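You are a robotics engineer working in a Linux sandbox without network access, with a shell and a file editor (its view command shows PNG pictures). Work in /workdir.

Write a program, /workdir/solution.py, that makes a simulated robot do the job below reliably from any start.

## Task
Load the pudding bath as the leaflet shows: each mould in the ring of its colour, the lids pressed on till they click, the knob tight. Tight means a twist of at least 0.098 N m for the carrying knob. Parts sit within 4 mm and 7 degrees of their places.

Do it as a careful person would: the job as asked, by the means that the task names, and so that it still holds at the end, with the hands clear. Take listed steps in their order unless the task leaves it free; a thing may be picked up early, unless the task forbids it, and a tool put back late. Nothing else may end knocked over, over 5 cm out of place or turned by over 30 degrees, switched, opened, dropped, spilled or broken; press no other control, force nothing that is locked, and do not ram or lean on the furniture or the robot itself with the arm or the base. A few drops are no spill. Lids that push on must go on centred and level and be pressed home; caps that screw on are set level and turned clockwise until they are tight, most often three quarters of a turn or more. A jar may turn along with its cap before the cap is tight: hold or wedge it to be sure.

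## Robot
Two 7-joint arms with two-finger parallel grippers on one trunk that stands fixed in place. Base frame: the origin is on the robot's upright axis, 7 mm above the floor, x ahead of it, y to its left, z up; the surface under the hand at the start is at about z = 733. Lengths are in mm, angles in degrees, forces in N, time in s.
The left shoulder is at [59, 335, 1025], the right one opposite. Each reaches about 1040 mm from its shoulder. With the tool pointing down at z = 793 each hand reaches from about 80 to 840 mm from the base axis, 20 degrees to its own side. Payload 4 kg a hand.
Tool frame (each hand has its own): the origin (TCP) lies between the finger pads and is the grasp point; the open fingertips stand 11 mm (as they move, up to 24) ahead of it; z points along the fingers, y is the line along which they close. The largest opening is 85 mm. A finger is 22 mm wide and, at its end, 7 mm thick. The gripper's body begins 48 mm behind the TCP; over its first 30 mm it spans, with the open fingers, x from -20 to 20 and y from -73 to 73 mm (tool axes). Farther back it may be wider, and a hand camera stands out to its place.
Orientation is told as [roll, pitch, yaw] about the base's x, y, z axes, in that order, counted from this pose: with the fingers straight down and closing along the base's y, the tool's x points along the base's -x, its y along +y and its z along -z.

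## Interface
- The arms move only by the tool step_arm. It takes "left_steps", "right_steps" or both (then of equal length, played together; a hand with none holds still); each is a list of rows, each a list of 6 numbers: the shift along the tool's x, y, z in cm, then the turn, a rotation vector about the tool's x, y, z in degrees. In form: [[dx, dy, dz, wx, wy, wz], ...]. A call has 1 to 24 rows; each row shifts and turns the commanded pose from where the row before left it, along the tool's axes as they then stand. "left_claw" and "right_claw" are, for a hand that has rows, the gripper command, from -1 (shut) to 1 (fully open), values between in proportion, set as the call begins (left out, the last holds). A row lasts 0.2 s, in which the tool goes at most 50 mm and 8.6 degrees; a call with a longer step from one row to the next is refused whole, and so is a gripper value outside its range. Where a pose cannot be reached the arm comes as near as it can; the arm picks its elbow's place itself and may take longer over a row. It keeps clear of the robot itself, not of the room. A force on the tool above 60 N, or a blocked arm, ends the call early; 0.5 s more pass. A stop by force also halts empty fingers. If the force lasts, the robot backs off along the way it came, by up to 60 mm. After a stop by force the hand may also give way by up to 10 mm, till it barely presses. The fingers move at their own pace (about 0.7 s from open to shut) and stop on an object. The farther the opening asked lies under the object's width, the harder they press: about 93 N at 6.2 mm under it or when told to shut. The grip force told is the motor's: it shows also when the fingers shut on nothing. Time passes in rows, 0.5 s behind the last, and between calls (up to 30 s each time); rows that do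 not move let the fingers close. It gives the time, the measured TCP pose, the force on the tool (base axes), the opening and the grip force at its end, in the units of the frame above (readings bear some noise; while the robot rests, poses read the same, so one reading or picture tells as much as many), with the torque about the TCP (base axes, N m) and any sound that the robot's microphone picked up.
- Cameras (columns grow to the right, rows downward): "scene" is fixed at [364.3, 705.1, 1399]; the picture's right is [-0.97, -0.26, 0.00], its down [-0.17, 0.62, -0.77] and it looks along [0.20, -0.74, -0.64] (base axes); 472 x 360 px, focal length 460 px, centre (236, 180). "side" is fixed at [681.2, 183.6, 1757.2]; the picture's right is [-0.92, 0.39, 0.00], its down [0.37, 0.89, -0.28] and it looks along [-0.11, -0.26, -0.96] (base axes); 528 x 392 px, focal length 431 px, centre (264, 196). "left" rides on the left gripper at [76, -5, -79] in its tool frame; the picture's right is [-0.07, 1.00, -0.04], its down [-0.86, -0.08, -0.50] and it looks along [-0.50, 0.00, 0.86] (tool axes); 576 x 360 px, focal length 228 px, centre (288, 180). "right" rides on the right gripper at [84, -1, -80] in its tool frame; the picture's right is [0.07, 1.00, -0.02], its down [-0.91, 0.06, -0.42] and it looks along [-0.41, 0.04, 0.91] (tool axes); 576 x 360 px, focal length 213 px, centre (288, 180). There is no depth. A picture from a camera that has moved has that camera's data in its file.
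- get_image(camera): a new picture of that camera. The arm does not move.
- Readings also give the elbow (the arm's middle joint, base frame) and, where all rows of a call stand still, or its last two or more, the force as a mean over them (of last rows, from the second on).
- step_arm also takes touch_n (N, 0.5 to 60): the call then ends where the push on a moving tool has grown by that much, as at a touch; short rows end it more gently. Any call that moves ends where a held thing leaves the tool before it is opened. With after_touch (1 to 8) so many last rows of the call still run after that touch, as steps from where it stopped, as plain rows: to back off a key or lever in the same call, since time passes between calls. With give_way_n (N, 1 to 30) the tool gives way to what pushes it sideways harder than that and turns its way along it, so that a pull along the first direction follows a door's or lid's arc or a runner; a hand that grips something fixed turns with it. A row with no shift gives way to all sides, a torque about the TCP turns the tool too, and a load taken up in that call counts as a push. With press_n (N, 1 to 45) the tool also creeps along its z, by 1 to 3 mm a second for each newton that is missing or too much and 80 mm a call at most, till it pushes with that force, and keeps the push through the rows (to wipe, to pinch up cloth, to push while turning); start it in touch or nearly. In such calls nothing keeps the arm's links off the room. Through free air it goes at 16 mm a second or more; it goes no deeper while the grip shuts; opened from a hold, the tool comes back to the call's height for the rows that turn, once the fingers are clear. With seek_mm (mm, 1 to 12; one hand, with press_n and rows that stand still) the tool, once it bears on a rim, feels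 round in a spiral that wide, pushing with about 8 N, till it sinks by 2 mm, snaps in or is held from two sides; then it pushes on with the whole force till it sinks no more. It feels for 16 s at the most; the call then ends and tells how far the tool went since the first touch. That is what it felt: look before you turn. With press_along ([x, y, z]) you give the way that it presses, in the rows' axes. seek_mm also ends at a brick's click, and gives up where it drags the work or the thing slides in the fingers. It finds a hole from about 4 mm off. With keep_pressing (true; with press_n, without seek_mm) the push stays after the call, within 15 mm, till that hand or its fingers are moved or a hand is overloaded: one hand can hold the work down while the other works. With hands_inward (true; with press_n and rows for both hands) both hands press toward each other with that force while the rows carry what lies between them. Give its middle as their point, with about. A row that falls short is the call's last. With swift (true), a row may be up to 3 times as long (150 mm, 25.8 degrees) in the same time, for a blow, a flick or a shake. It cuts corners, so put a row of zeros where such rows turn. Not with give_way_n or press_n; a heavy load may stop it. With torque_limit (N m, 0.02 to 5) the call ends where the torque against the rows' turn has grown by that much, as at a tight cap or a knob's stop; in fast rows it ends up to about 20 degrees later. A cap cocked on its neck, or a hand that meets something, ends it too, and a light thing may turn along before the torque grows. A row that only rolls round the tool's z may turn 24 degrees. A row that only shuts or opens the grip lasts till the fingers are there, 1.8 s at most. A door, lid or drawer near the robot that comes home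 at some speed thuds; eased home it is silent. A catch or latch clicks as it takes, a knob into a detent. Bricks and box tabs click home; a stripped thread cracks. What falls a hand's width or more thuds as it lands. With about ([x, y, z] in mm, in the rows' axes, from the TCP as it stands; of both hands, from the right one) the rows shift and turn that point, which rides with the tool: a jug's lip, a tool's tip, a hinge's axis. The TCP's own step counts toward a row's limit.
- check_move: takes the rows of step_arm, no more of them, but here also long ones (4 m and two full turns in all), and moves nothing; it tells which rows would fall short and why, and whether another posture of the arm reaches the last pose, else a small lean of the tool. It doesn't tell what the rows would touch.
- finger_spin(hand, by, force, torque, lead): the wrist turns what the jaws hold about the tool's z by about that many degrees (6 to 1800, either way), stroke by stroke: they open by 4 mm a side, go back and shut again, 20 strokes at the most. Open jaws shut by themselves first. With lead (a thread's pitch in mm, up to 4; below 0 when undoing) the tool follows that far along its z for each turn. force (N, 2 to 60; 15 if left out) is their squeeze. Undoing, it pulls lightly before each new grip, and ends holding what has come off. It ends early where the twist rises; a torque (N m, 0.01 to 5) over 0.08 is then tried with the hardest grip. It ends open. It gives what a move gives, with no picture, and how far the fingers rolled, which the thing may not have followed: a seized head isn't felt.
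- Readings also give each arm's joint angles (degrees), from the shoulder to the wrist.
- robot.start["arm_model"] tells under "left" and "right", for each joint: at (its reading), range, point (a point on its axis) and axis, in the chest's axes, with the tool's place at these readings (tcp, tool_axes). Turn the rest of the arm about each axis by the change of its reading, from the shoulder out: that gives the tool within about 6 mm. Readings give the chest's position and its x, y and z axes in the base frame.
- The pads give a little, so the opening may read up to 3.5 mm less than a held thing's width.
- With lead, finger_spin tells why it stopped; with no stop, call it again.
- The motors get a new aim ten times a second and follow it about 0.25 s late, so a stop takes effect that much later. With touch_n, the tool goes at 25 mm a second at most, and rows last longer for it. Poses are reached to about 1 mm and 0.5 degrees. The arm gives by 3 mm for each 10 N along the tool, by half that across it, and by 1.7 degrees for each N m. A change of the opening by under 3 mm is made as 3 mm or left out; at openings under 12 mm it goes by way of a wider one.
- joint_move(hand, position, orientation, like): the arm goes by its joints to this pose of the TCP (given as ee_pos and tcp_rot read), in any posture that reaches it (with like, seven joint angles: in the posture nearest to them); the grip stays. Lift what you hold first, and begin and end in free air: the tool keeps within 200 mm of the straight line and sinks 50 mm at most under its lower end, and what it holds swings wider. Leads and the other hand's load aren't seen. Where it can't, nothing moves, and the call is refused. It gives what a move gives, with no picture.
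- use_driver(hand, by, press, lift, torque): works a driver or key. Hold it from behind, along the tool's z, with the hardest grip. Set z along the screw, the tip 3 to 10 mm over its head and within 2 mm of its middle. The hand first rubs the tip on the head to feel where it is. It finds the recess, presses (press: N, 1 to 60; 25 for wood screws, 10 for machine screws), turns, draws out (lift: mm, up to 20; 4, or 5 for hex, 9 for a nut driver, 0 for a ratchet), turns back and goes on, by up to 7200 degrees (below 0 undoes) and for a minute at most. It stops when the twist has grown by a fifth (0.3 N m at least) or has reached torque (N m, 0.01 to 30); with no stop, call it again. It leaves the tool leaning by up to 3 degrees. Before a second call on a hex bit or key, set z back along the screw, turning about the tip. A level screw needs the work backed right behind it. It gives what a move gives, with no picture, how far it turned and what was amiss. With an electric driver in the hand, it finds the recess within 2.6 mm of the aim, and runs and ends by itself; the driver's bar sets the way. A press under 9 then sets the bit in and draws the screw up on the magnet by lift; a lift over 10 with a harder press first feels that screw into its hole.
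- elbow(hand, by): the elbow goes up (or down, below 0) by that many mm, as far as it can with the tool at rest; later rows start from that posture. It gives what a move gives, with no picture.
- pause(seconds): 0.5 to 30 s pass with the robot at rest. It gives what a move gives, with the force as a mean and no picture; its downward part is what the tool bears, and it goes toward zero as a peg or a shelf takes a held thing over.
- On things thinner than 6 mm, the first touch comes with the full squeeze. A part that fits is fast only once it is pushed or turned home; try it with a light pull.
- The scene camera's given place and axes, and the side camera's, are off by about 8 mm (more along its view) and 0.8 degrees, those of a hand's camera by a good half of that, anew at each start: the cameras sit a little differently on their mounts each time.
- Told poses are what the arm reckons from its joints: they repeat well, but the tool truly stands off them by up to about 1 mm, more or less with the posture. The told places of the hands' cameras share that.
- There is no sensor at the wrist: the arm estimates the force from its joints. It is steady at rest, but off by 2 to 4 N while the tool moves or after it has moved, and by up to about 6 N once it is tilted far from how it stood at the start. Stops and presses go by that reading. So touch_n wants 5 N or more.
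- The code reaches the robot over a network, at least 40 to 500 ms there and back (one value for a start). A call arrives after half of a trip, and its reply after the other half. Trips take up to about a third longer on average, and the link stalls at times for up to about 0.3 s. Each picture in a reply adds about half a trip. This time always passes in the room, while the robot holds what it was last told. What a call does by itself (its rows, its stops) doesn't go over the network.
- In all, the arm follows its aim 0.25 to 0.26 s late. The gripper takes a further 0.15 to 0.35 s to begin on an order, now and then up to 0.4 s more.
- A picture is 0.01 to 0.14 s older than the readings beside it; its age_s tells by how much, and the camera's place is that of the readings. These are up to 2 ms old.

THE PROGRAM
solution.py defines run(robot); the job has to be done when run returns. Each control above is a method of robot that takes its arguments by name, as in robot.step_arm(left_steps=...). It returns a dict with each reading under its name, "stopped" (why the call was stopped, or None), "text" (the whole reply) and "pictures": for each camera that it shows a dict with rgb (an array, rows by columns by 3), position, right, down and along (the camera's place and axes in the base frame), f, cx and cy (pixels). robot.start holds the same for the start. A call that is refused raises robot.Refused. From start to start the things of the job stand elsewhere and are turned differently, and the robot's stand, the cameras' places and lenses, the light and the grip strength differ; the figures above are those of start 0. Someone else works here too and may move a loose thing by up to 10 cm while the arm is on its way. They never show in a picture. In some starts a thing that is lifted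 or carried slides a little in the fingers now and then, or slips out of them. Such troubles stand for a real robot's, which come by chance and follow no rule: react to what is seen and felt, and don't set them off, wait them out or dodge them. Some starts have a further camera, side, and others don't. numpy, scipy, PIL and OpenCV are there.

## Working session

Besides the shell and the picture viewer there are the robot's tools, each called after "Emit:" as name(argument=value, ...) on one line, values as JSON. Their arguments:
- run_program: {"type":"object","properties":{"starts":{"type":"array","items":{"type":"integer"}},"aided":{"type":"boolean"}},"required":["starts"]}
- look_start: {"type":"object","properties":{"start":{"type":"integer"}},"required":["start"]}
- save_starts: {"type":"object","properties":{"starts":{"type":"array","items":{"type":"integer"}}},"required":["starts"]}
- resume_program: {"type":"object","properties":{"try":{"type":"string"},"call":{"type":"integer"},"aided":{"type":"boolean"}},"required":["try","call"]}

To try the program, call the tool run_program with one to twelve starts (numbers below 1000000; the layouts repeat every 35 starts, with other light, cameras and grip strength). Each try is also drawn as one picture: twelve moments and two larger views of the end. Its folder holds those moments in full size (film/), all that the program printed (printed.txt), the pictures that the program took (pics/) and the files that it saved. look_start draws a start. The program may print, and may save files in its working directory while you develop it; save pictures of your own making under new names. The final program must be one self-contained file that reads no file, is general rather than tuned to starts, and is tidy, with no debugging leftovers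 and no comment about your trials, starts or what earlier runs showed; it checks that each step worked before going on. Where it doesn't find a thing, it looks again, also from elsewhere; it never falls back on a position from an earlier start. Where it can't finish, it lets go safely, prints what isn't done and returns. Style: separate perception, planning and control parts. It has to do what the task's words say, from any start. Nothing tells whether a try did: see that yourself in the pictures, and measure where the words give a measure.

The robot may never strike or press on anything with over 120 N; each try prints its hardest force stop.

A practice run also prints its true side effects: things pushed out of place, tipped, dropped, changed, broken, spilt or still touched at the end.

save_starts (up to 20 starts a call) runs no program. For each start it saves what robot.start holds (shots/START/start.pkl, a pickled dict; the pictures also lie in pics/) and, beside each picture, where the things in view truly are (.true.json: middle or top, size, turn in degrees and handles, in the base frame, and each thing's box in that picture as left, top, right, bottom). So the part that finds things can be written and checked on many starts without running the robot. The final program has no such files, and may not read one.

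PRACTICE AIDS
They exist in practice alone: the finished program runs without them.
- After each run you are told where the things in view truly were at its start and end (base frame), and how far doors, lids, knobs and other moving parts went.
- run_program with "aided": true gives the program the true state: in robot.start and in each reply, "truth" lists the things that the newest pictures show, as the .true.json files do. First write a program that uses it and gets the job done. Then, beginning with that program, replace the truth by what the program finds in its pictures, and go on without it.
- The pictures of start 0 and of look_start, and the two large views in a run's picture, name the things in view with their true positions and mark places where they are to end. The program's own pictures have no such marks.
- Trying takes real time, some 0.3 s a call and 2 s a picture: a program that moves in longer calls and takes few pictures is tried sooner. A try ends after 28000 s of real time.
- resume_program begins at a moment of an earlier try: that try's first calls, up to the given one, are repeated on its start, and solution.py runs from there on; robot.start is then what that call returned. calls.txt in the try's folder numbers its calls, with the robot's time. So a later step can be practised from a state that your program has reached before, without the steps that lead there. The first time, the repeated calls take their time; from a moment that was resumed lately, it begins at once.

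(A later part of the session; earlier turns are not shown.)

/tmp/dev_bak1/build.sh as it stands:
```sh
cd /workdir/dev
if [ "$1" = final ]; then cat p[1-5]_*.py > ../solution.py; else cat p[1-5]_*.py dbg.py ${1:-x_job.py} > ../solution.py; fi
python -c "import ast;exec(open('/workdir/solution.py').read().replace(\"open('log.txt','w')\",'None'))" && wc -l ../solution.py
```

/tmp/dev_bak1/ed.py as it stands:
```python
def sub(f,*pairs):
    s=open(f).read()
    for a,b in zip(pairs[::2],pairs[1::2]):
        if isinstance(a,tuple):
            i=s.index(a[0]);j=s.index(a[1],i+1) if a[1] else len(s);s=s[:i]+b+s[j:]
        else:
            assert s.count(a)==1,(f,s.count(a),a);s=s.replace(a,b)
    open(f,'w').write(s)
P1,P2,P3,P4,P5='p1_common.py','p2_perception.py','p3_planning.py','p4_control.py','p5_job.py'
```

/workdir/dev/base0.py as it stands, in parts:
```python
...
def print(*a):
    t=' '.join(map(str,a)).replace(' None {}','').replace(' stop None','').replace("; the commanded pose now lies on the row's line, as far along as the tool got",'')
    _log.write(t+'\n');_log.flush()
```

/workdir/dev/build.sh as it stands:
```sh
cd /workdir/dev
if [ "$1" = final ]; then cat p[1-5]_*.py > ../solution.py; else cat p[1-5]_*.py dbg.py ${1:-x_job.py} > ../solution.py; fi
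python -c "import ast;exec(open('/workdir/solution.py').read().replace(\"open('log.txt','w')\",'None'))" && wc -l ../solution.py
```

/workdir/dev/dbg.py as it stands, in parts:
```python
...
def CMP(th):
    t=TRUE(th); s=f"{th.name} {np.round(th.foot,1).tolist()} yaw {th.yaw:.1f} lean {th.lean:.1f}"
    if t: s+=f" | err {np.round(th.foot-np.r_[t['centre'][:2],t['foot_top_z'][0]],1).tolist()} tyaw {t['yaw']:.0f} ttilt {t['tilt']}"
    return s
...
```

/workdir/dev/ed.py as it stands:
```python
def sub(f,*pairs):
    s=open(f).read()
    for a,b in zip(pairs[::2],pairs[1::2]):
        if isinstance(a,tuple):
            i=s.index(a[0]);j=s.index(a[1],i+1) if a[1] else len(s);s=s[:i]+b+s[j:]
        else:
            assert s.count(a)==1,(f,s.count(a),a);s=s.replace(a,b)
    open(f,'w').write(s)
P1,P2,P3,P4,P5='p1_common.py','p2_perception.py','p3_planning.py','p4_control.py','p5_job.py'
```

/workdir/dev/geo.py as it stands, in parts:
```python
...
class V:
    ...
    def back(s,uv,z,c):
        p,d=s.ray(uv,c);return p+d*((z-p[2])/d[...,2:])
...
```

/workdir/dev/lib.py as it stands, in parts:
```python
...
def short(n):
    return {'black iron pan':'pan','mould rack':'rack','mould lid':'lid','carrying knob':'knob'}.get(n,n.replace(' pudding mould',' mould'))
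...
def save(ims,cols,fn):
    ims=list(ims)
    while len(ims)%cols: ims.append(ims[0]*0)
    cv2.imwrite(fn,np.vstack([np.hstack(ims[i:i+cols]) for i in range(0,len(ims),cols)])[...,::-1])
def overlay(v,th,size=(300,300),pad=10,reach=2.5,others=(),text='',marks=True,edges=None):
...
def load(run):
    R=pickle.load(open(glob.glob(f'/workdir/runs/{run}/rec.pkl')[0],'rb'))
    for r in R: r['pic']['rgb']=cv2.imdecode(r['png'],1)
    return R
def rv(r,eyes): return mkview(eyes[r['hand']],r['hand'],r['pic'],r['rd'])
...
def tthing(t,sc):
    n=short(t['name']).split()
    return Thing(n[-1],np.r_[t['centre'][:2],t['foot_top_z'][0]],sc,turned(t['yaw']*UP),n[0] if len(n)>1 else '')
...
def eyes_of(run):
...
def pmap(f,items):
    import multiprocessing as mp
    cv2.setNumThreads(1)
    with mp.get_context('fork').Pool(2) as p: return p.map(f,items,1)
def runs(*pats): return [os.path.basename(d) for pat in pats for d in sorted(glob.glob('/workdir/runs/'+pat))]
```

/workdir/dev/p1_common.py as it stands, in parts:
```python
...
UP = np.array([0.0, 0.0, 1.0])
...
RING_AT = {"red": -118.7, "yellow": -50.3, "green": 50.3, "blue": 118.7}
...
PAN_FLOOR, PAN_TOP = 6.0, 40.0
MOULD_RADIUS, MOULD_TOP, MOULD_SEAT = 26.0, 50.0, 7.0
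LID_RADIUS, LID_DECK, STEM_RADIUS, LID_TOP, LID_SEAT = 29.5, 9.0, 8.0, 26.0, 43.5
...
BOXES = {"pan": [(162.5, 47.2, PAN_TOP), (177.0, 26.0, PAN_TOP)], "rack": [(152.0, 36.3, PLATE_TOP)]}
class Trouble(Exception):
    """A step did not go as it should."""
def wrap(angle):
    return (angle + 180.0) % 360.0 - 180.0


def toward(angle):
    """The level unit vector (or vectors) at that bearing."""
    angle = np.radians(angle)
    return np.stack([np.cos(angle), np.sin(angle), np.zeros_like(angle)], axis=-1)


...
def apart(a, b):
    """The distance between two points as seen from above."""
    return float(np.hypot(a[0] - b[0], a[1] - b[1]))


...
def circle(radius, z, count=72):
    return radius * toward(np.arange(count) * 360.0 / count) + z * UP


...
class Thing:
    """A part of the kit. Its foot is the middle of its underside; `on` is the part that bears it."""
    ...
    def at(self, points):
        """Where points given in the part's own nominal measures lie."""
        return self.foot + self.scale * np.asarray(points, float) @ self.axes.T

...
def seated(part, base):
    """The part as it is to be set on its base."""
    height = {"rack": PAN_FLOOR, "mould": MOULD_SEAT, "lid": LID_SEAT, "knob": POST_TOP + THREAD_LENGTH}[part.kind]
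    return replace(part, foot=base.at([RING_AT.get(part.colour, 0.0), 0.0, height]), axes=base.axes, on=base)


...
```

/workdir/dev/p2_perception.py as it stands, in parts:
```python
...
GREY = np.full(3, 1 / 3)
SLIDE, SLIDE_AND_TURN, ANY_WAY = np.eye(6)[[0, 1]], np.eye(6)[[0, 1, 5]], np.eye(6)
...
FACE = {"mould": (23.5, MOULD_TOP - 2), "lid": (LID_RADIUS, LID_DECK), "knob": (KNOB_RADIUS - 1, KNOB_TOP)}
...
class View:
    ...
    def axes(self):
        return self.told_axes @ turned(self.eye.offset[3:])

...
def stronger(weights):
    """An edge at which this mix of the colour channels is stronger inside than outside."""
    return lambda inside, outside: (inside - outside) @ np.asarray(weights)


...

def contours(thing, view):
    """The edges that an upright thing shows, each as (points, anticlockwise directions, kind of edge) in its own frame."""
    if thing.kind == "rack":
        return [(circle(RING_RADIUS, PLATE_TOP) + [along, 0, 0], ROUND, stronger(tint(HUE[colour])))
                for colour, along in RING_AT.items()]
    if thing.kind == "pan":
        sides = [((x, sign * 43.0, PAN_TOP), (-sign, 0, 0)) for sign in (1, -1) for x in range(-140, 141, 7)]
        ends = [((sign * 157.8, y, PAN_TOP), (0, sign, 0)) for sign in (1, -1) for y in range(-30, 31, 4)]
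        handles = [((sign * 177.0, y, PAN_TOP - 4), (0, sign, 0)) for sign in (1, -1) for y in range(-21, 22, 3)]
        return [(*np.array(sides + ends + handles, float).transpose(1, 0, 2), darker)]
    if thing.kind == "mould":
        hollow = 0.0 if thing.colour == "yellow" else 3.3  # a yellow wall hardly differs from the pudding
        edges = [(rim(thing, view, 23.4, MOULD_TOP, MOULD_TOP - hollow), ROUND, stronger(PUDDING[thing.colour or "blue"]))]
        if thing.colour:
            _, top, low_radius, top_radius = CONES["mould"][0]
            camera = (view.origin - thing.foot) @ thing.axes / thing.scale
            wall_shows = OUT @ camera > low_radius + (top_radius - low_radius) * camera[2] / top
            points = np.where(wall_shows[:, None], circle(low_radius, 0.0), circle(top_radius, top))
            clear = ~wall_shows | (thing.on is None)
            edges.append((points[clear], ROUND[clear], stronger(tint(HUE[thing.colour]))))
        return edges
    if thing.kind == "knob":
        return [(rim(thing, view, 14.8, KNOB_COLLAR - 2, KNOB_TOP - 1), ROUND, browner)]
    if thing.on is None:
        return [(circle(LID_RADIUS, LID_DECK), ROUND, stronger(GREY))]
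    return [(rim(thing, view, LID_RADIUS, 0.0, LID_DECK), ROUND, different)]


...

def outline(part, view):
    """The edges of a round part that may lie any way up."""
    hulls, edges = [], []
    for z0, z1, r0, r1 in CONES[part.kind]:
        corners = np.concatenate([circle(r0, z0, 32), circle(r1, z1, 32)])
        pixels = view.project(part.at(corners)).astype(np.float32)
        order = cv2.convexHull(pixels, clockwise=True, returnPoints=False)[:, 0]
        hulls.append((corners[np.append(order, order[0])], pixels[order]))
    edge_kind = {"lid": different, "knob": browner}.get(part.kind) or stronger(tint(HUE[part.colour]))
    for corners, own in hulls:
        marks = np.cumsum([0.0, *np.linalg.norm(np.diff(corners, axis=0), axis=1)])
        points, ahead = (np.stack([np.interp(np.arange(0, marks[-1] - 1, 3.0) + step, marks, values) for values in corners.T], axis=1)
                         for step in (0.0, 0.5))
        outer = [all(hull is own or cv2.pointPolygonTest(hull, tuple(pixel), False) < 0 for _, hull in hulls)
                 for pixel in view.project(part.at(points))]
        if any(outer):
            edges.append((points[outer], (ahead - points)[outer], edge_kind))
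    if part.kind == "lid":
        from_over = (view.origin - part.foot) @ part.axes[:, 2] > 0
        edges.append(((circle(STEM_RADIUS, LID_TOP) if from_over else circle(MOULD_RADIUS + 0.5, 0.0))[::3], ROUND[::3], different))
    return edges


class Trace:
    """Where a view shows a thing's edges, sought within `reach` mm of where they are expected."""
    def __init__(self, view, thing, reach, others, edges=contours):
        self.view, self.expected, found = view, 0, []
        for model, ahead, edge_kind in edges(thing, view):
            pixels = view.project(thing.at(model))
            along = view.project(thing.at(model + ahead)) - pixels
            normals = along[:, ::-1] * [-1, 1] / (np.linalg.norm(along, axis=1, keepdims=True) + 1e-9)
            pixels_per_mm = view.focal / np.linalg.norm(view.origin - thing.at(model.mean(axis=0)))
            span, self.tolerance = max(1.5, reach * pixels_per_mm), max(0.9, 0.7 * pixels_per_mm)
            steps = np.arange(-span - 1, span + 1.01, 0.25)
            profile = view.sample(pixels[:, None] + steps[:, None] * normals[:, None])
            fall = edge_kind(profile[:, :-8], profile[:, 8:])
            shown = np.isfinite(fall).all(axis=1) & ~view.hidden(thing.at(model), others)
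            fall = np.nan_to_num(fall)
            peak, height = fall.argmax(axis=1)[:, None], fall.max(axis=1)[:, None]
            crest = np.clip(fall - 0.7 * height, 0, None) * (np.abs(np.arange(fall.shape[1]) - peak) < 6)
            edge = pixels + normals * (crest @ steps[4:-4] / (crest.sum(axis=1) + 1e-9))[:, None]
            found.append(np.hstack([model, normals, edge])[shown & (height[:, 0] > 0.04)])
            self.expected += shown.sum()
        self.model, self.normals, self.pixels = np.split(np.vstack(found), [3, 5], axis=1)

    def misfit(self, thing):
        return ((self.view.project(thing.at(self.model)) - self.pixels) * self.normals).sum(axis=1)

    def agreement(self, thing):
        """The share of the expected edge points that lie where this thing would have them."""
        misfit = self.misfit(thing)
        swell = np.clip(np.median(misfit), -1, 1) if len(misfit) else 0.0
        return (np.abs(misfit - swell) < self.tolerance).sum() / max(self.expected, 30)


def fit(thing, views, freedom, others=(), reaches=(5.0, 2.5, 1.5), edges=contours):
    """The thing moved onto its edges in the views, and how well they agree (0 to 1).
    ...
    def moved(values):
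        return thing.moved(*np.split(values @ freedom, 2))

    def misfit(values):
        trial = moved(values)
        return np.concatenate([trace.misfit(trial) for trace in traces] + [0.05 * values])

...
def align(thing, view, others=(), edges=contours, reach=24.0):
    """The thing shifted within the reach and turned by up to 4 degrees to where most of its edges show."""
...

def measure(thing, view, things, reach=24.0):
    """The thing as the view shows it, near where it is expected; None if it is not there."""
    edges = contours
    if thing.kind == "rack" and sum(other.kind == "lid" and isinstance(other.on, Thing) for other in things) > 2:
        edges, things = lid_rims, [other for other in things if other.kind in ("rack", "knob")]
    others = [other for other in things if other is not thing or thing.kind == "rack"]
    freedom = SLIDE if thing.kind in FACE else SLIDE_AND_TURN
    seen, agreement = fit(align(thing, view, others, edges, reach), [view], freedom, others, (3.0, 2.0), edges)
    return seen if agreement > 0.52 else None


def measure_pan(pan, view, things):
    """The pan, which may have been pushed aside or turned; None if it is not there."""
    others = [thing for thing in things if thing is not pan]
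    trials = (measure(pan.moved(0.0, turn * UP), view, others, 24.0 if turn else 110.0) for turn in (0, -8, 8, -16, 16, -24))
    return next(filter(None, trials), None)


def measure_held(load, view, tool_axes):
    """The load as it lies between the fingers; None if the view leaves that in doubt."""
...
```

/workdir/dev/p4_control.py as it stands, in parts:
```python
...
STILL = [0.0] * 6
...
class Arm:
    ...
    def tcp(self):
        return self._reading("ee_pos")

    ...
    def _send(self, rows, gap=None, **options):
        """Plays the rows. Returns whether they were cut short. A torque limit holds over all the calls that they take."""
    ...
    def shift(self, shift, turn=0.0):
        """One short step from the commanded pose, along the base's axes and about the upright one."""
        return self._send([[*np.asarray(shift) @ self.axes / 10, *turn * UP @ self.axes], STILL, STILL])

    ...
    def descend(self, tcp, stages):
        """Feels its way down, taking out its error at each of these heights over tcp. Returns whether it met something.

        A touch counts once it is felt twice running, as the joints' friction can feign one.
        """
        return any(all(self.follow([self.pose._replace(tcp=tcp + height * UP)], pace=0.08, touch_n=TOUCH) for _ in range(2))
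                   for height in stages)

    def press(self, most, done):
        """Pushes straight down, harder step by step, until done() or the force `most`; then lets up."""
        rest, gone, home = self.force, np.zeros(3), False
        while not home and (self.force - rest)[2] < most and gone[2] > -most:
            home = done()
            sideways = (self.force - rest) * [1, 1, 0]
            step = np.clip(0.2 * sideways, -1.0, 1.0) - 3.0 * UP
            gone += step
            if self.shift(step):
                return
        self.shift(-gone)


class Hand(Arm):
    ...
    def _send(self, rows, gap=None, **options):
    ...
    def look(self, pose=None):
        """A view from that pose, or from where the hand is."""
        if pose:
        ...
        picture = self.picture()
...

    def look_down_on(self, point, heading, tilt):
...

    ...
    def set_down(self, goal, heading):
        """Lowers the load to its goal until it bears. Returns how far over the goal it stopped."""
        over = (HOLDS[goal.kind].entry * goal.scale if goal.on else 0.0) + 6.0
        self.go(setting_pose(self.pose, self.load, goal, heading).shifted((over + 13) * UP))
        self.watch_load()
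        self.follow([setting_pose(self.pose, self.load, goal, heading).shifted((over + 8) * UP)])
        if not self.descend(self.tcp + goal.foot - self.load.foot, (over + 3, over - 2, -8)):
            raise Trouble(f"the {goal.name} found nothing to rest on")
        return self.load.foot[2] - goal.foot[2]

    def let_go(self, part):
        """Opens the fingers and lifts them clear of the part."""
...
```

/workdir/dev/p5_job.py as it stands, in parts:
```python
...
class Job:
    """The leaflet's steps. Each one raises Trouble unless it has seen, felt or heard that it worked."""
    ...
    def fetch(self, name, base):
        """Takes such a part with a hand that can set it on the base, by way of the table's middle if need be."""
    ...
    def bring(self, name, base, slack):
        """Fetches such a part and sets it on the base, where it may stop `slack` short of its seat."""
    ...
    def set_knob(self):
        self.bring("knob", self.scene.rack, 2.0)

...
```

```bash
cd /workdir/dev && cat > t27.py <<'E'
from lib import *
ims=[]
for a in sys.argv[1:]:
    run,i=a.split(':');i=int(i);eyes,s=eyes_of(run);R=load(run);last={}
    for r in R[:i+1]:
        for t in r['truth'] or []:last[short(t['name'])]=t
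    r=R[i];rack=tthing(last['rack'],s);v=rv(r,eyes);rack.foot[2]=eyes[r['hand']].table+PAN_FLOOR*s
    print(a,last['rack']['centre'],last['rack']['yaw'],[ (np.array(t['centre'])-rack.foot).dot(rack.axes).round(1).tolist() for t in r['truth'] if short(t['name'])=='lid'],s)
    ims.append(overlay(v,rack,(1200,330),14,2.0,[rack,tthing(last['knob'],s)],a,True,lid_rims))
save(ims,1,'a.png')
E
python t27.py 025_start77:75 025_start76:67 021_start48:97
```

```text
025_start77:75 [677.0, 50.0, 802.0] -100.0 [[51.4, 2.0, 68.5], [-120.5, -2.0, 68.5], [119.7, 0.8, 68.5], [-51.0, 1.2, 68.5]] 1.0183
025_start76:67 [641.0, 23.0, 792.0] -80.0 [[-110.8, -0.8, 59.5], [-47.7, 0.3, 59.5], [108.5, -0.9, 59.5], [46.5, -1.1, 59.5]] 0.927
021_start48:97 [574.0, 53.0, 790.0] -93.0 [[-122.2, 0.6, 66.7], [51.1, -0.3, 66.7], [120.1, 1.3, 66.7], [-51.1, 1.3, 66.7]] 1.0105
```

View /workdir/dev/a.png

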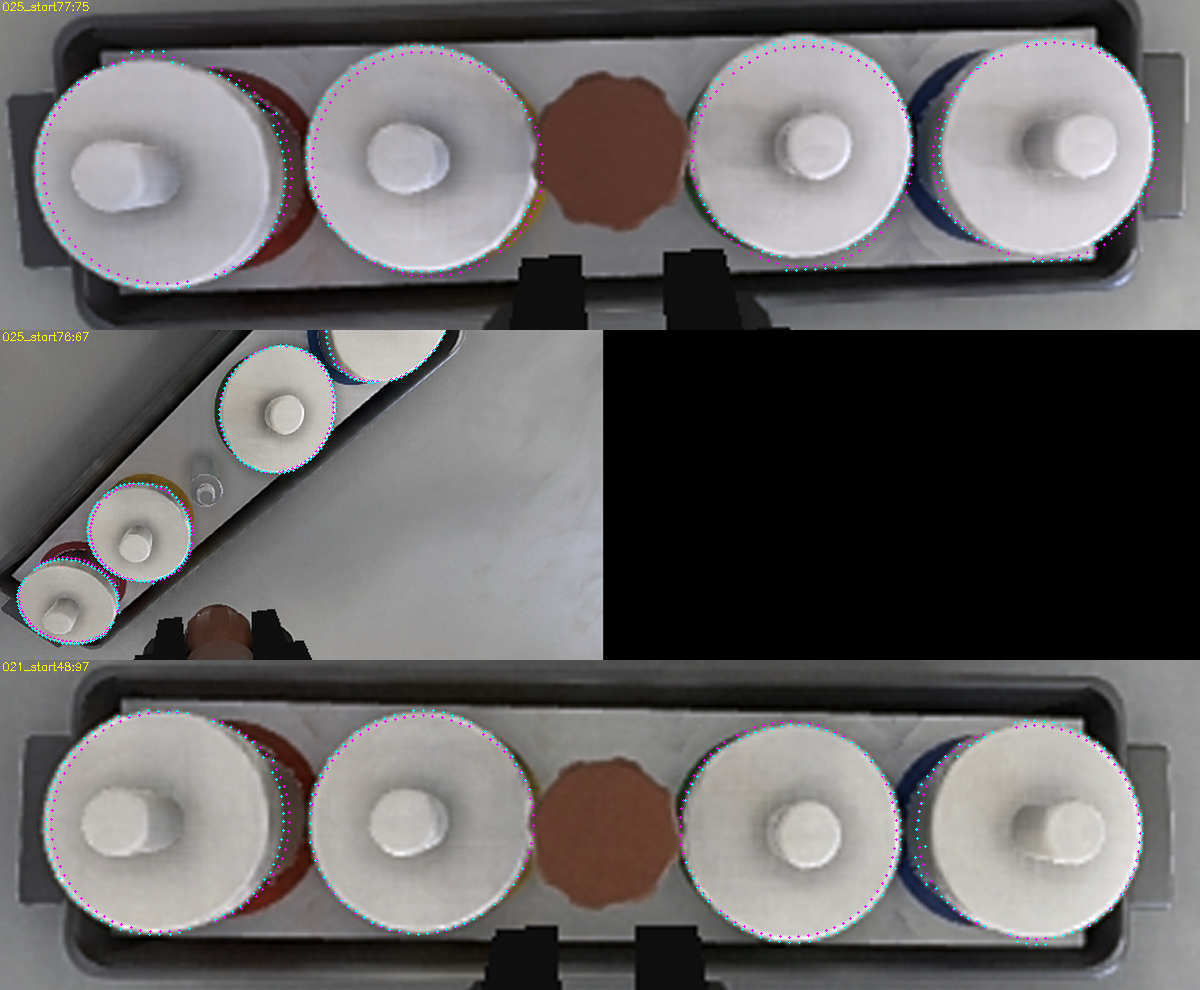

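```bash
cd /workdir/dev && cat > t26.py <<'E'
from lib import *
def one(run):
    out=[]
    try: eyes,s=eyes_of(run);R=load(run)
    except Exception: return out
    last={}
    for i,r in enumerate(R):
        for t in r['truth'] or []:
            if short(t['name']) in('rack','knob','pan'): last[short(t['name'])]=t
        if r['tag'] in('set_knob/look_down_on','square_rack') and 'rack' in last:
            rack=tthing(last['rack'],s);knob=tthing(last['knob'],s);v=rv(r,eyes)
            rack.foot[2]=eyes[r['hand']].table+PAN_FLOOR*s
            res=[]
            for off in([1.5,-1,0],[45,10,0],[-40,30,0],[0,34,0]):
                g=rack.moved(np.array(off,float));o=[g,knob]
                seen,a=fit(align(g,v,o,lid_rims,24),[v],SLIDE_AND_TURN,o,(3.,2.),lid_rims)
                T=Trace(v,seen,4.,o,lid_rims);T.tolerance*=1.8;b=T.agreement(seen)
                L=[fit(Thing('lid',seen.at([x,0,MOULD_SEAT+LID_SEAT]),s,on=seen),[v],SLIDE,o,(2.,)) for x in RING_AT.values()]
                c=np.sort([l[1] for l in L])[-3:].mean()
                res+=[a,b,c,apart(seen.foot,rack.foot)]
            out.append((run,i,r['tag'][:8],*np.round(res,2)))
    return out
A=sum(pmap(one,runs('021*','025*','020*','019*')),[])
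X=np.array([a[3:] for a in A],float).reshape(-1,4,4)
for k in range(3):
    print(k,'true',np.sort(X[:,0,k])[:6],np.median(X[:,0,k]),'false',np.sort(X[:,1:,k].ravel())[-6:])
E
python t26.py
```

```text
0 true [0.45 0.52 0.53 0.54 0.57 0.63] 0.77 false [0.43 0.43 0.44 0.44 0.45 0.46]
1 true [0.71 0.72 0.72 0.72 0.72 0.75] 0.84 false [0.43 0.43 0.44 0.44 0.46 0.47]
2 true [0.93 0.94 0.94 0.94 0.94 0.94] 0.97 false [0.51 0.51 0.52 0.52 0.53 0.55]
```

```bash
cd /workdir/dev && cat > t28.py <<'E'
from lib import *
def oblong(length,width,z):
    sides = [((x, sign * width, z), (-sign, 0, 0)) for sign in (1, -1) for x in np.linspace(3 - length, length - 3, 100)]
    ends = [((sign * length, y, z), (0, sign, 0)) for sign in (1, -1) for y in np.linspace(3 - width, width - 3, 45)]
    return np.array(sides + ends, float).transpose(1, 0, 2)
def plate(rack,view): return [(*oblong(*BOXES['rack'][0]),stronger(GREY))]
def one(run):
    out=[]
    try: eyes,s=eyes_of(run);R=load(run)
    except Exception: return out
    last={}
    for i,r in enumerate(R):
        for t in r['truth'] or []:
            if short(t['name']) in('rack','knob','pan'): last[short(t['name'])]=t
        if r['tag'] in('set_knob/look_down_on','square_rack') and 'rack' in last:
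            rack=tthing(last['rack'],s);knob=tthing(last['knob'],s);v=rv(r,eyes)
            rack.foot[2]=eyes[r['hand']].table+PAN_FLOOR*s
            g=rack.moved(np.array([1.5,-1,0]));o=[g,knob]
            seen,a=fit(align(g,v,o,lid_rims,24),[v],SLIDE_AND_TURN,o,(4.5,4.5),lid_rims)
            lids=[Thing('lid',seen.at([x,0,MOULD_SEAT+LID_SEAT]),s,on=seen) for x in RING_AT.values()]+[Thing('mould',seen.at([x,0,MOULD_SEAT]),s,on=seen) for x in RING_AT.values()]
            s2,b=fit(seen,[v],SLIDE_AND_TURN,o+lids,(3.,1.5),plate)
            T=Trace(v,s2,1.5,o+lids,plate)
            out.append((run,i,r['tag'][:8],*((seen.foot-rack.foot)@rack.axes)[:2],wrap(seen.yaw-rack.yaw),*((s2.foot-rack.foot)@rack.axes)[:2],wrap(s2.yaw-rack.yaw),b,T.expected,(abs(T.model[:,0])>151).sum(),np.median(T.misfit(s2))))
    return out
A=sum(pmap(one,runs('021*','025*','020*','019*')),[])
for tag in('set_knob','square_r'):
    X=np.array([a[3:] for a in A if a[2]==tag],float);print(tag,len(X));np.set_printoptions(suppress=True,linewidth=150)
    print(np.percentile(X,[0,5,50,95,100],axis=0).round(2),X.std(0).round(2))
E
python t28.py
```

```text
set_knob 25
[[ -1.54  -0.98  -0.74  -0.92  -0.69  -0.41   0.98 110.     0.    -0.23]
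 [ -0.96  -0.47  -0.49  -0.76  -0.45  -0.38   0.99 112.6    0.    -0.23]
 [ -0.21   0.17  -0.09  -0.06   0.35  -0.04   1.   138.     1.    -0.14]
 [  1.18   1.72   0.69   1.24   0.94   0.46   1.   158.4    5.    -0.04]
 [  1.63   1.83   0.72   1.54   1.7    0.51   1.   161.     7.     0.01]] [ 0.69  0.71  0.36  0.61  0.51  0.28  0.   15.03  2.01  0.06]
square_r 62
[[ -2.13  -1.62  -0.84  -1.56  -1.03  -0.52   0.88 150.     0.    -0.33]
 [ -1.48  -1.22  -0.51  -1.03  -0.61  -0.46   0.88 155.05   2.    -0.32]
 [ -0.4    0.27   0.23  -0.17   0.29   0.11   0.96 168.5    4.    -0.19]
 [  0.64   1.73   0.83   0.79   0.95   0.52   0.99 182.95   6.95  -0.05]
 [  1.93   2.05   1.08   1.89   1.29   0.62   1.   187.     7.    -0.04]] [0.73 0.87 0.4  0.63 0.53 0.32 0.03 8.54 1.5  0.09]
```

```bash
cd /workdir/dev && cat > e.py <<'E'
from ed import *
sub(P2,
'''def outline(part, view):''','''def plate_edges(rack, view):
    """The edges of a rack's plate against the dark pan."""
    return [(*oblong(*BOXES["rack"][0], 3.0, 3.0, 1.5), stronger(GREY))]


def outline(part, view):''',
'''def contours(thing, view):''','''def oblong(length, width, z, corner, side_step, end_step):
    """Points on an oblong of that half length and half width, less its corners, and the anticlockwise directions there."""
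    xs, ys = np.arange(corner - length, length - corner, side_step), np.arange(corner - width, width - corner, end_step)
    sides = [((x, sign * width, z), (-sign, 0, 0)) for sign in (1, -1) for x in xs]
    ends = [((sign * length, y, z), (0, sign, 0)) for sign in (1, -1) for y in ys]
    return np.array(sides + ends, float).transpose(1, 0, 2)


def contours(thing, view):''',
('''        sides = [((x, sign * 43.0''','''    if thing.kind == "mould":'''),
'''        handles = [((sign * 177.0, y, PAN_TOP - 4), (0, sign, 0)) for sign in (1, -1) for y in range(-21, 22, 3)]
        return [(*oblong(157.8, 43.0, PAN_TOP, 13.0, 7.0, 4.0), darker), (*np.array(handles, float).transpose(1, 0, 2), darker)]
''',
'''            span, self.tolerance = max(1.5, reach * pixels_per_mm), max(0.9, 0.7 * pixels_per_mm)
''','''            span, self.tolerance = max(1.5, reach * pixels_per_mm), max(0.9, 0.7 * pixels_per_mm) * max(1.0, reach / 2.5)
''',
('''def measure(thing''','''def measure_pan'''),
'''def measure(thing, view, things, reach=24.0):
    """The thing as the view shows it, near where it is expected; None if it is not there."""
    if thing.kind == "rack" and sum(other.kind == "lid" and isinstance(other.on, Thing) for other in things) > 2:
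        return measure_loaded(thing, view, things)
    others = [other for other in things if other is not thing or thing.kind == "rack"]
    freedom = SLIDE if thing.kind in FACE else SLIDE_AND_TURN
    seen, agreement = fit(align(thing, view, others, reach=reach), [view], freedom, others, (3.0, 2.0))
    return seen if agreement > 0.52 else None


def measure_loaded(rack, view, things):
    """A rack whose rings are covered. It is found by the lids, which have some play, and measured by its plate."""
    higher = [thing for thing in things if thing.kind in ("rack", "knob")]
    rough, agreement = fit(align(rack, view, higher, lid_rims), [view], SLIDE_AND_TURN, higher, (4.5, 4.5), lid_rims)
    others = [thing.moved(rough.foot - rack.foot) for thing in things]
    return fit(rough, [view], SLIDE_AND_TURN, others, (3.0, 1.5), plate_edges)[0] if agreement > 0.56 else None


''')
sub(P4,'(over + 3, over - 2, -8)','(over + 3, over - 2, -16)')
E
python e.py
cat > tail.py <<'E'
def _run(robot):
    job=Job(robot);sc=job.scene;rack=sc.rack
    hand,plan=job.fetch('knob',rack);part=hand.load
    seat = np.append(seated(part, rack).foot[:2], rack.at(MOULD_TOP * UP)[2])
    job.measure(rack,hand.look_down_on(seat, plan.place_heading, plan.tilt))
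    hand.watch_load=lambda:None
    for off in (6,4.5,3.5,2.5,0):
        r=hand.set_down(seated(part,rack).moved(off*rack.axes[:,0]),plan.place_heading);hand.look()
        print('off',off,'res',round(r,1),hand.force,CMP(part),'|',CMP(rack))
        for k in range(4):
            hand.shift(2*UP);print('  up',hand.force,end='')
        hand.look();print('\n   ',CMP(part),'|',CMP(rack))
E
python mkres.py tail.py 025_start72:263; sh build.sh x_res.py
```

```text
1981 ../solution.py
```

Emit:
resume_program(try="025_start72", call=263, aided=true)

```text
start 72: the program ran to its end; ended at 541 s after 69 calls; force stops 0; side effects: wb knob is still touched; picture: runs/026_start72/film.png
truly, at the start (base frame, mm): black iron pan middle [594.0, 108.0, 766.0], turned -85.0 degrees; mould rack middle [752.0, 146.0, 792.0], turned -84.0 degrees; red pudding mould middle [503.0, 57.0, 770.0], turned 2.0 degrees; yellow pudding mould middle [507.0, -29.0, 770.0], turned 164.0 degrees; green pudding mould middle [371.0, 290.0, 770.0], turned -5.0 degrees; blue pudding mould middle [430.0, 195.0, 770.0], turned 115.0 degrees; mould lid middle [733.0, 375.0, 759.0], turned 93.0 degrees; mould lid middle [550.0, 361.0, 759.0], turned -67.0 degrees; mould lid middle [526.0, -186.0, 759.0], turned 106.0 degrees; mould lid middle [703.0, -110.0, 759.0], turned 53.0 degrees; carrying knob middle [859.0, -116.0, 760.0], turned -39.0 degrees; lime pick middle [648.0, -235.0, 782.0], turned -82.0 degrees; lime pick middle [704.0, -227.0, 782.0], turned -82.0 degrees; tasting spoon middle [656.0, -288.0, 795.0], turned -82.0 degrees; tasting spoon middle [712.0, -280.0, 795.0], turned -82.0 degrees; lime pick middle [761.0, -219.0, 782.0], turned -82.0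 degrees
truly, at the end (base frame, mm): black iron pan middle [594.0, 108.0, 766.0], turned -85.0 degrees; mould rack middle [596.0, 105.0, 798.0], turned -86.0 degrees; red pudding mould middle [588.0, 214.0, 782.0], turned 19.0 degrees; yellow pudding mould middle [593.0, 151.0, 782.0], turned 166.0 degrees; green pudding mould middle [600.0, 59.0, 782.0], turned -32.0 degrees; blue pudding mould middle [604.0, -3.0, 782.0], turned 93.0 degrees; mould lid middle [593.0, 151.0, 812.0], turned 125.0 degrees; mould lid middle [588.0, 214.0, 812.0], turned -79.0 degrees; mould lid middle [604.0, -3.0, 812.0], turned 108.0 degrees; mould lid middle [600.0, 59.0, 812.0], turned 79.0 degrees; carrying knob middle [596.0, 105.0, 860.0], turned -19.0 degrees; leaflet middle [923.0, 160.0, 885.0], turned -84.0 degrees; lime pick middle [648.0, -235.0, 782.0], turned -82.0 degrees; lime pick middle [704.0, -227.0, 782.0], turned -82.0 degrees; lime pick middle [761.0, -219.0, 782.0], turned -82.0 degrees; spoon caddy middle [708.0, -250.0, 757.0], turned -82.0 degrees
off 6 res 3.7 [-0.7  0.8  1.4] knob [597.5, 99.7, 842.4] yaw -19.8 lean 0.3 | err [0.5, -0.3, 0.4] tyaw -20 ttilt 0 | rack [596.3, 105.6, 752.2] yaw -85.5 lean 0.0 | err [0.3, -0.4, -0.8] tyaw -86 ttilt 0
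  up [-0.1  0.5 -0.1]  up [-0.6 -0.4 -0.5]  up [-0.5  0.4 -0.8]  up [-0.7  0.7 -1.2]
    knob [597.0, 99.5, 850.0] yaw -19.8 lean 0.2 | err [-0.0, -0.5, 0.0] tyaw -20 ttilt 0 | rack [596.3, 105.6, 752.2] yaw -85.5 lean 0.0 | err [0.3, -0.4, -0.8] tyaw -86 ttilt 0
off 4.5 res 3.6 [1.1 0.1 1.1] knob [596.6, 101.6, 842.3] yaw -19.7 lean 0.3 | err [0.6, -0.4, 0.3] tyaw -20 ttilt 0 | rack [596.3, 105.6, 752.2] yaw -85.5 lean 0.0 | err [0.3, -0.4, -0.8] tyaw -86 ttilt 0
  up [ 1.4  0.7 -0.8]  up [ 1.6  0.1 -0.3]  up [ 1.7 -0.6 -1.1]  up [ 1.1 -0.4 -1.4]
    knob [596.3, 101.9, 849.9] yaw -19.7 lean 0.3 | err [0.3, -0.1, -0.1] tyaw -20 ttilt 0 | rack [596.3, 105.6, 752.2] yaw -85.5 lean 0.0 | err [0.3, -0.4, -0.8] tyaw -86 ttilt 0
off 3.5 res 3.4 [0.8 0.5 0.7] knob [596.3, 102.4, 842.1] yaw -19.8 lean 0.3 | err [0.3, 0.4, 0.1] tyaw -20 ttilt 0 | rack [596.3, 105.6, 752.2] yaw -85.5 lean 0.0 | err [0.3, -0.4, -0.8] tyaw -86 ttilt 0
  up [ 0.1  0.5 -0.3]  up [ 0.3  0.5 -1.2]  up [-0.3  0.5 -0.8]  up [ 0.9  0.1 -0.9]
    knob [596.1, 101.4, 849.9] yaw -19.8 lean 0.3 | err [0.1, 0.4, -0.1] tyaw -20 ttilt 0 | rack [596.3, 105.6, 752.2] yaw -85.5 lean 0.0 | err [0.3, -0.4, -0.8] tyaw -86 ttilt 0
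off 2.5 res 3.8 [0.7 0.  0.4] knob [597.4, 103.3, 842.5] yaw -19.7 lean 0.0 | err [0.4, 0.3, 0.5] tyaw -20 ttilt 0 | rack [596.3, 105.6, 752.2] yaw -85.5 lean 0.0 | err [0.3, -0.4, -0.8] tyaw -86 ttilt 0
  up [ 0.5 -0.1 -1. ]  up [ 0.9 -0.5 -1.7]  up [ 0.5 -0.2 -0.9]  up [ 0.7 -0.1 -0.4]
    knob [597.1, 103.2, 850.1] yaw -19.7 lean 0.0 | err [0.1, 0.2, 0.1] tyaw -20 ttilt 0 | rack [596.3, 105.6, 752.2] yaw -85.5 lean 0.0 | err [0.3, -0.4, -0.8] tyaw -86 ttilt 0
off 0 res 0.5 [0.9 1.1 0.5] knob [596.5, 105.6, 839.2] yaw -19.7 lean 0.0 | err [0.5, 0.6, 0.2] tyaw -20 ttilt 0 | rack [596.3, 105.6, 752.2] yaw -85.5 lean 0.0 | err [0.3, 0.6, -0.8] tyaw -86 ttilt 0
  up [ 0.7  0.9 -0.4]  up [ 0.5  0.2 -1. ]  up [ 0.9  0.8 -1.1]  up [ 1.1 -0.1 -0.9]
    knob [596.4, 105.2, 846.9] yaw -19.7 lean 0.0 | err [0.4, 0.2, -0.1] tyaw -19 ttilt 0 | rack [596.3, 105.6, 752.2] yaw -85.5 lean 0.0 | err [0.3, 0.6, -0.8] tyaw -86 ttilt 0
calls 69 pics 12 cpu 1
```

```bash
cd /workdir/dev && cat > tail.py <<'E'
def _run(robot):
    job=Job(robot);sc=job.scene;rack=sc.rack
    hand,plan=job.fetch('knob',rack);part=hand.load
    seat = np.append(seated(part, rack).foot[:2], rack.at(MOULD_TOP * UP)[2])
    job.measure(rack,hand.look_down_on(seat, plan.place_heading, plan.tilt))
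    hand.watch_load=lambda:None
    r=hand.set_down(seated(part,rack).moved(3*rack.axes[:,0]),plan.place_heading);hand.look()
    print('res',round(r,1),hand.force,CMP(part),'|',CMP(rack))
    for k in range(2):
        hand._send([STILL]*2,press_n=8.,seek_mm=4.,press_along=(-UP@hand.axes).tolist())
        print([x for x in job.link.readings['text'].split('\n') if not x.startswith(('left','right','chest'))],job.link.readings['stopped'],hand.force)
        hand.look();print('   ',CMP(part),'|',CMP(rack))
    for k in range(4):
        hand.shift(2*UP);print('  up',hand.force,end='')
    hand.look();print('\n   ',CMP(part),'|',CMP(rack))
E
python mkres.py tail.py 025_start72:263; sh build.sh x_res.py
```

```text
1984 ../solution.py
```

Emit:
resume_program(try="025_start72", call=263, aided=true)

```text
start 72: the program ran to its end; ended at 518 s after 25 calls; force stops 0; side effects: wb knob is still touched; picture: runs/027_start72/film.png
truly, at the start (base frame, mm): black iron pan middle [594.0, 108.0, 766.0], turned -85.0 degrees; mould rack middle [752.0, 146.0, 792.0], turned -84.0 degrees; red pudding mould middle [503.0, 57.0, 770.0], turned 2.0 degrees; yellow pudding mould middle [507.0, -29.0, 770.0], turned 164.0 degrees; green pudding mould middle [371.0, 290.0, 770.0], turned -5.0 degrees; blue pudding mould middle [430.0, 195.0, 770.0], turned 115.0 degrees; mould lid middle [733.0, 375.0, 759.0], turned 93.0 degrees; mould lid middle [550.0, 361.0, 759.0], turned -67.0 degrees; mould lid middle [526.0, -186.0, 759.0], turned 106.0 degrees; mould lid middle [703.0, -110.0, 759.0], turned 53.0 degrees; carrying knob middle [859.0, -116.0, 760.0], turned -39.0 degrees; lime pick middle [648.0, -235.0, 782.0], turned -82.0 degrees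; lime pick middle [704.0, -227.0, 782.0], turned -82.0 degrees; tasting spoon middle [656.0, -288.0, 795.0], turned -82.0 degrees; tasting spoon middle [712.0, -280.0, 795.0], turned -82.0 degrees; lime pick middle [761.0, -219.0, 782.0], turned -82.0 degrees
truly, at the end (base frame, mm): black iron pan middle [595.0, 101.0, 766.0], turned -86.0 degrees; mould rack middle [595.0, 101.0, 798.0], turned -84.0 degrees; red pudding mould middle [584.0, 210.0, 782.0], turned 22.0 degrees; yellow pudding mould middle [590.0, 148.0, 782.0], turned 166.0 degrees; green pudding mould middle [601.0, 55.0, 782.0], turned -30.0 degrees; blue pudding mould middle [607.0, -9.0, 782.0], turned 95.0 degrees; mould lid middle [590.0, 148.0, 812.0], turned 125.0 degrees; mould lid middle [584.0, 210.0, 812.0], turned -77.0 degrees; mould lid middle [607.0, -9.0, 812.0], turned 110.0 degrees; mould lid middle [601.0, 55.0, 812.0], turned 81.0 degrees; carrying knob middle [596.0, 101.0, 855.0], turned -19.0 degrees; leaflet middle [923.0, 160.0, 885.0], turned -84.0 degrees; lime pick middle [648.0, -235.0, 782.0], turned -82.0 degrees; lime pick middle [704.0, -227.0, 782.0], turned -82.0 degrees; lime pick middle [761.0, -219.0, 782.0], turned -82.0 degrees; spoon caddy middle [708.0, -250.0, 757.0], turned -82.0 degrees
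res 3.4 [-0.7  0.4  1.5] knob [597.5, 102.1, 842.1] yaw -19.9 lean 0.2 | err [0.5, 0.1, 0.1] tyaw -20 ttilt 0 | rack [596.3, 105.5, 752.2] yaw -85.5 lean 0.0 | err [0.3, -0.5, -0.8] tyaw -86 ttilt 0
['t: 494.0', 'the right tool went since the first touch: [-2.5, -0.9, -3.3]'] None [ 5.3 -0.4  6.9]
    knob [595.7, 102.3, 839.1] yaw -20.1 lean 0.7 | err [0.7, 0.3, 0.1] tyaw -20 ttilt 0 | rack [596.3, 105.5, 752.2] yaw -85.5 lean 0.0 | err [1.3, 3.5, -0.8] tyaw -84 ttilt 0
['t: 511.2', 'the right tool went since the first touch: [1.5, 0.7, 0.1]'] None [0.9 0.8 5.8]
    knob [596.9, 102.9, 839.0] yaw -20.2 lean 0.2 | err [-0.1, -0.1, 0.0] tyaw -20 ttilt 0 | rack [596.3, 105.5, 752.2] yaw -85.5 lean 0.0 | err [-0.7, 2.5, -0.8] tyaw -85 ttilt 0
  up [1.7 1.  3.5]  up [2.6 1.7 2.1]  up [2.8 1.  1.2]  up [ 0.4  0.7 -4.3]
    knob [595.2, 100.4, 839.2] yaw -19.8 lean 0.6 | err [-0.8, -0.6, -3.8] tyaw -19 ttilt 0 | rack [596.3, 105.5, 752.2] yaw -85.5 lean 0.0 | err [1.3, 4.5, -0.8] tyaw -84 ttilt 0
calls 25 pics 6 cpu 1
```

```bash
cd /workdir/dev && cat > e.py <<'E'
from ed import *
sub(P4,'''            raise Trouble(f"the {goal.name} found nothing to rest on")
''','''            raise Trouble(f"the {goal.name} found nothing to rest on")
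        if goal.on and goal.kind == "knob" and self.load.foot[2] > goal.foot[2] + 1.8:
            self.feel_for_hole()
''',
'''    def press(self, most, done):''','''    def feel_for_hole(self):
        """Touches down on places round the present one until the tool sinks deeper; else it comes back."""
        first = self.tcp
        for shift in (*circle(2.2, 0.0, 6), 0.0):
            self.descend(first + shift, (1.5, -8))
            if self.tcp[2] < first[2] - 2:
                return

    def press(self, most, done):''')
sub(P5,'''        self.bring("knob", self.scene.rack, 2.0)''','''        """The slack is wide, since a knob that the thread has caught would lift the rack if it were tried again."""
        self.bring("knob", self.scene.rack, 9.0)''')
E
python e.py
cat > tail.py <<'E'
def _run(robot):
    job=Job(robot);sc=job.scene;rack=sc.rack
    hand,plan=job.fetch('knob',rack);part=hand.load
    seat = np.append(seated(part, rack).foot[:2], rack.at(MOULD_TOP * UP)[2])
    job.measure(rack,hand.look_down_on(seat, plan.place_heading, plan.tilt))
    hand.watch_load=lambda:None
    r=hand.set_down(seated(part,rack).moved(3*toward(100)),plan.place_heading);hand.look()
    print('res',round(r,1),hand.force,CMP(part),'|',CMP(rack),CMP(sc.pan))
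    hand.feel_for_hole()
    hand.look();print('   ',CMP(part),'|',CMP(rack),CMP(sc.pan))
E
python mkres.py tail.py 025_start72:263; sh build.sh x_res.py; cat t22.py; python t22.py '025*' | cut -c1-220 | tail -60
```

```text
1990 ../solution.py
from lib import *
for run in runs(*sys.argv[1:]):
    L=open(f'/workdir/runs/{run}/log.txt').read()
    if '>> tighten_knob' not in L: continue
    L=L[L.index('>> tighten_knob'):].split('>> square_rack')[0].split('\n')
    st=[i for i,l in enumerate(L) if 'torque grew' in l]
    free=[float(re.search(r'Mz (\S+)',l)[1]) for l in L if 'torque_limit' in l and 'grew' not in l]
    tl=re.search(r' t(\S+) F',L[st[-1]])[1] if st else ''
    print(run,'tilt',tl,'stops',len(st),'free %.2f sd %.2f'%(np.mean(free),np.std(free)),'|',' '.join(re.search(r'Mz (\S+)',l)[1] for l in L[st[-1] if st else -16:] if 'Mz' in l))
025_start49 tilt 9.1 stops 1 free 0.05 sd 0.06 | 0.10 0.03 -0.01 -0.09 0.20 0.51 0.01 0.00 -0.02
025_start54 tilt -0.6 stops 5 free 0.06 sd 0.06 | 0.05 0.15 0.00 0.00 0.17 0.14 0.06 0.25 0.31 0.45 0.05 0.05 0.02
025_start70 tilt 0.1 stops 2 free 0.01 sd 0.05 | 0.10 0.03 -0.03 -0.02 0.40 0.76 -0.04 -0.04 -0.03
025_start71 tilt -2.6 stops 5 free -0.01 sd 0.09 | -0.07 -0.11 -0.15 -0.23 0.09 0.44 -0.12 -0.12 -0.15
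025_start73 tilt 10.1 stops 1 free 0.02 sd 0.06 | 0.14 0.07 -0.07 0.04 0.24 0.67 -0.03 -0.04 0.04
025_start74 tilt -0.8 stops 3 free 0.05 sd 0.06 | 0.01 0.08 0.09 0.08 0.24 0.83 0.06 0.07 0.01
025_start75 tilt  stops 0 free 0.04 sd 0.08 | 0.04 -0.09 0.09 0.20 0.33 -0.06 -0.06 -0.04 0.24 0.32 0.38 -0.01 0.01 -0.10
025_start76 tilt 0.3 stops 17 free -0.13 sd 0.08 | 0.06 0.04 -0.13 -0.15 -0.12 -0.02 0.09 0.04 0.09 0.02 -0.02 0.02 0.05 0.07 0.07 0.07 0.32 -0.17 -0.17 -0.04
025_start77 tilt -1.5 stops 5 free 0.07 sd 0.06 | 0.14 0.12 -0.06 -0.07 0.31 0.55 0.17 0.17 0.17
```

Emit:
resume_program(try="025_start72", call=263, aided=true)

```text
start 72: the program ran to its end; ended at 529 s after 53 calls; force stops 0; side effects: wb knob is still touched; picture: runs/028_start72/film.png
truly, at the start (base frame, mm): black iron pan middle [594.0, 108.0, 766.0], turned -85.0 degrees; mould rack middle [752.0, 146.0, 792.0], turned -84.0 degrees; red pudding mould middle [503.0, 57.0, 770.0], turned 2.0 degrees; yellow pudding mould middle [507.0, -29.0, 770.0], turned 164.0 degrees; green pudding mould middle [371.0, 290.0, 770.0], turned -5.0 degrees; blue pudding mould middle [430.0, 195.0, 770.0], turned 115.0 degrees; mould lid middle [733.0, 375.0, 759.0], turned 93.0 degrees; mould lid middle [550.0, 361.0, 759.0], turned -67.0 degrees; mould lid middle [526.0, -186.0, 759.0], turned 106.0 degrees; mould lid middle [703.0, -110.0, 759.0], turned 53.0 degrees; carrying knob middle [859.0, -116.0, 760.0], turned -39.0 degrees; lime pick middle [648.0, -235.0, 782.0], turned -82.0 degrees; lime pick middle [704.0, -227.0, 782.0], turned -82.0 degrees; tasting spoon middle [656.0, -288.0, 795.0], turned -82.0 degrees; tasting spoon middle [712.0, -280.0,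 795.0], turned -82.0 degrees; lime pick middle [761.0, -219.0, 782.0], turned -82.0 degrees
truly, at the end (base frame, mm): black iron pan middle [594.0, 108.0, 766.0], turned -85.0 degrees; mould rack middle [595.0, 108.0, 798.0], turned -85.0 degrees; red pudding mould middle [586.0, 216.0, 782.0], turned 18.0 degrees; yellow pudding mould middle [590.0, 155.0, 782.0], turned 171.0 degrees; green pudding mould middle [597.0, 61.0, 782.0], turned -30.0 degrees; blue pudding mould middle [603.0, -1.0, 782.0], turned 94.0 degrees; mould lid middle [590.0, 155.0, 812.0], turned 129.0 degrees; mould lid middle [586.0, 216.0, 812.0], turned -81.0 degrees; mould lid middle [603.0, -1.0, 812.0], turned 109.0 degrees; mould lid middle [597.0, 61.0, 812.0], turned 81.0 degrees; carrying knob middle [595.0, 108.0, 852.0], turned -19.0 degrees; leaflet middle [923.0, 160.0, 885.0], turned -84.0 degrees; lime pick middle [648.0, -235.0, 782.0], turned -82.0 degrees; lime pick middle [704.0, -227.0, 782.0], turned -82.0 degrees; lime pick middle [761.0, -219.0, 782.0], turned -82.0 degrees; spoon caddy middle [708.0, -250.0, 757.0], turned -82.0 degrees
res 0.2 [1.9 1.  3.1] knob [594.3, 107.3, 838.9] yaw -20.0 lean 0.2 | err [0.3, 0.3, -0.1] tyaw -19 ttilt 0 | rack [596.3, 105.6, 752.2] yaw -85.5 lean 0.0 | err [2.3, -1.4, -0.8] tyaw -86 ttilt 0 pan [594.0, 108.0, 746.7] yaw -85.0 lean 0.0 | err [0.0, 0.0, -0.3] tyaw -85 ttilt 0
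    knob [595.0, 108.1, 838.8] yaw -19.9 lean 0.3 | err [0.0, 0.1, -0.2] tyaw -19 ttilt 0 | rack [596.3, 105.6, 752.2] yaw -85.5 lean 0.0 | err [1.3, -2.4, -0.8] tyaw -85 ttilt 0 pan [594.0, 108.0, 746.7] yaw -85.0 lean 0.0 | err [0.0, 0.0, -0.3] tyaw -85 ttilt 0
calls 53 pics 4 cpu 1
```

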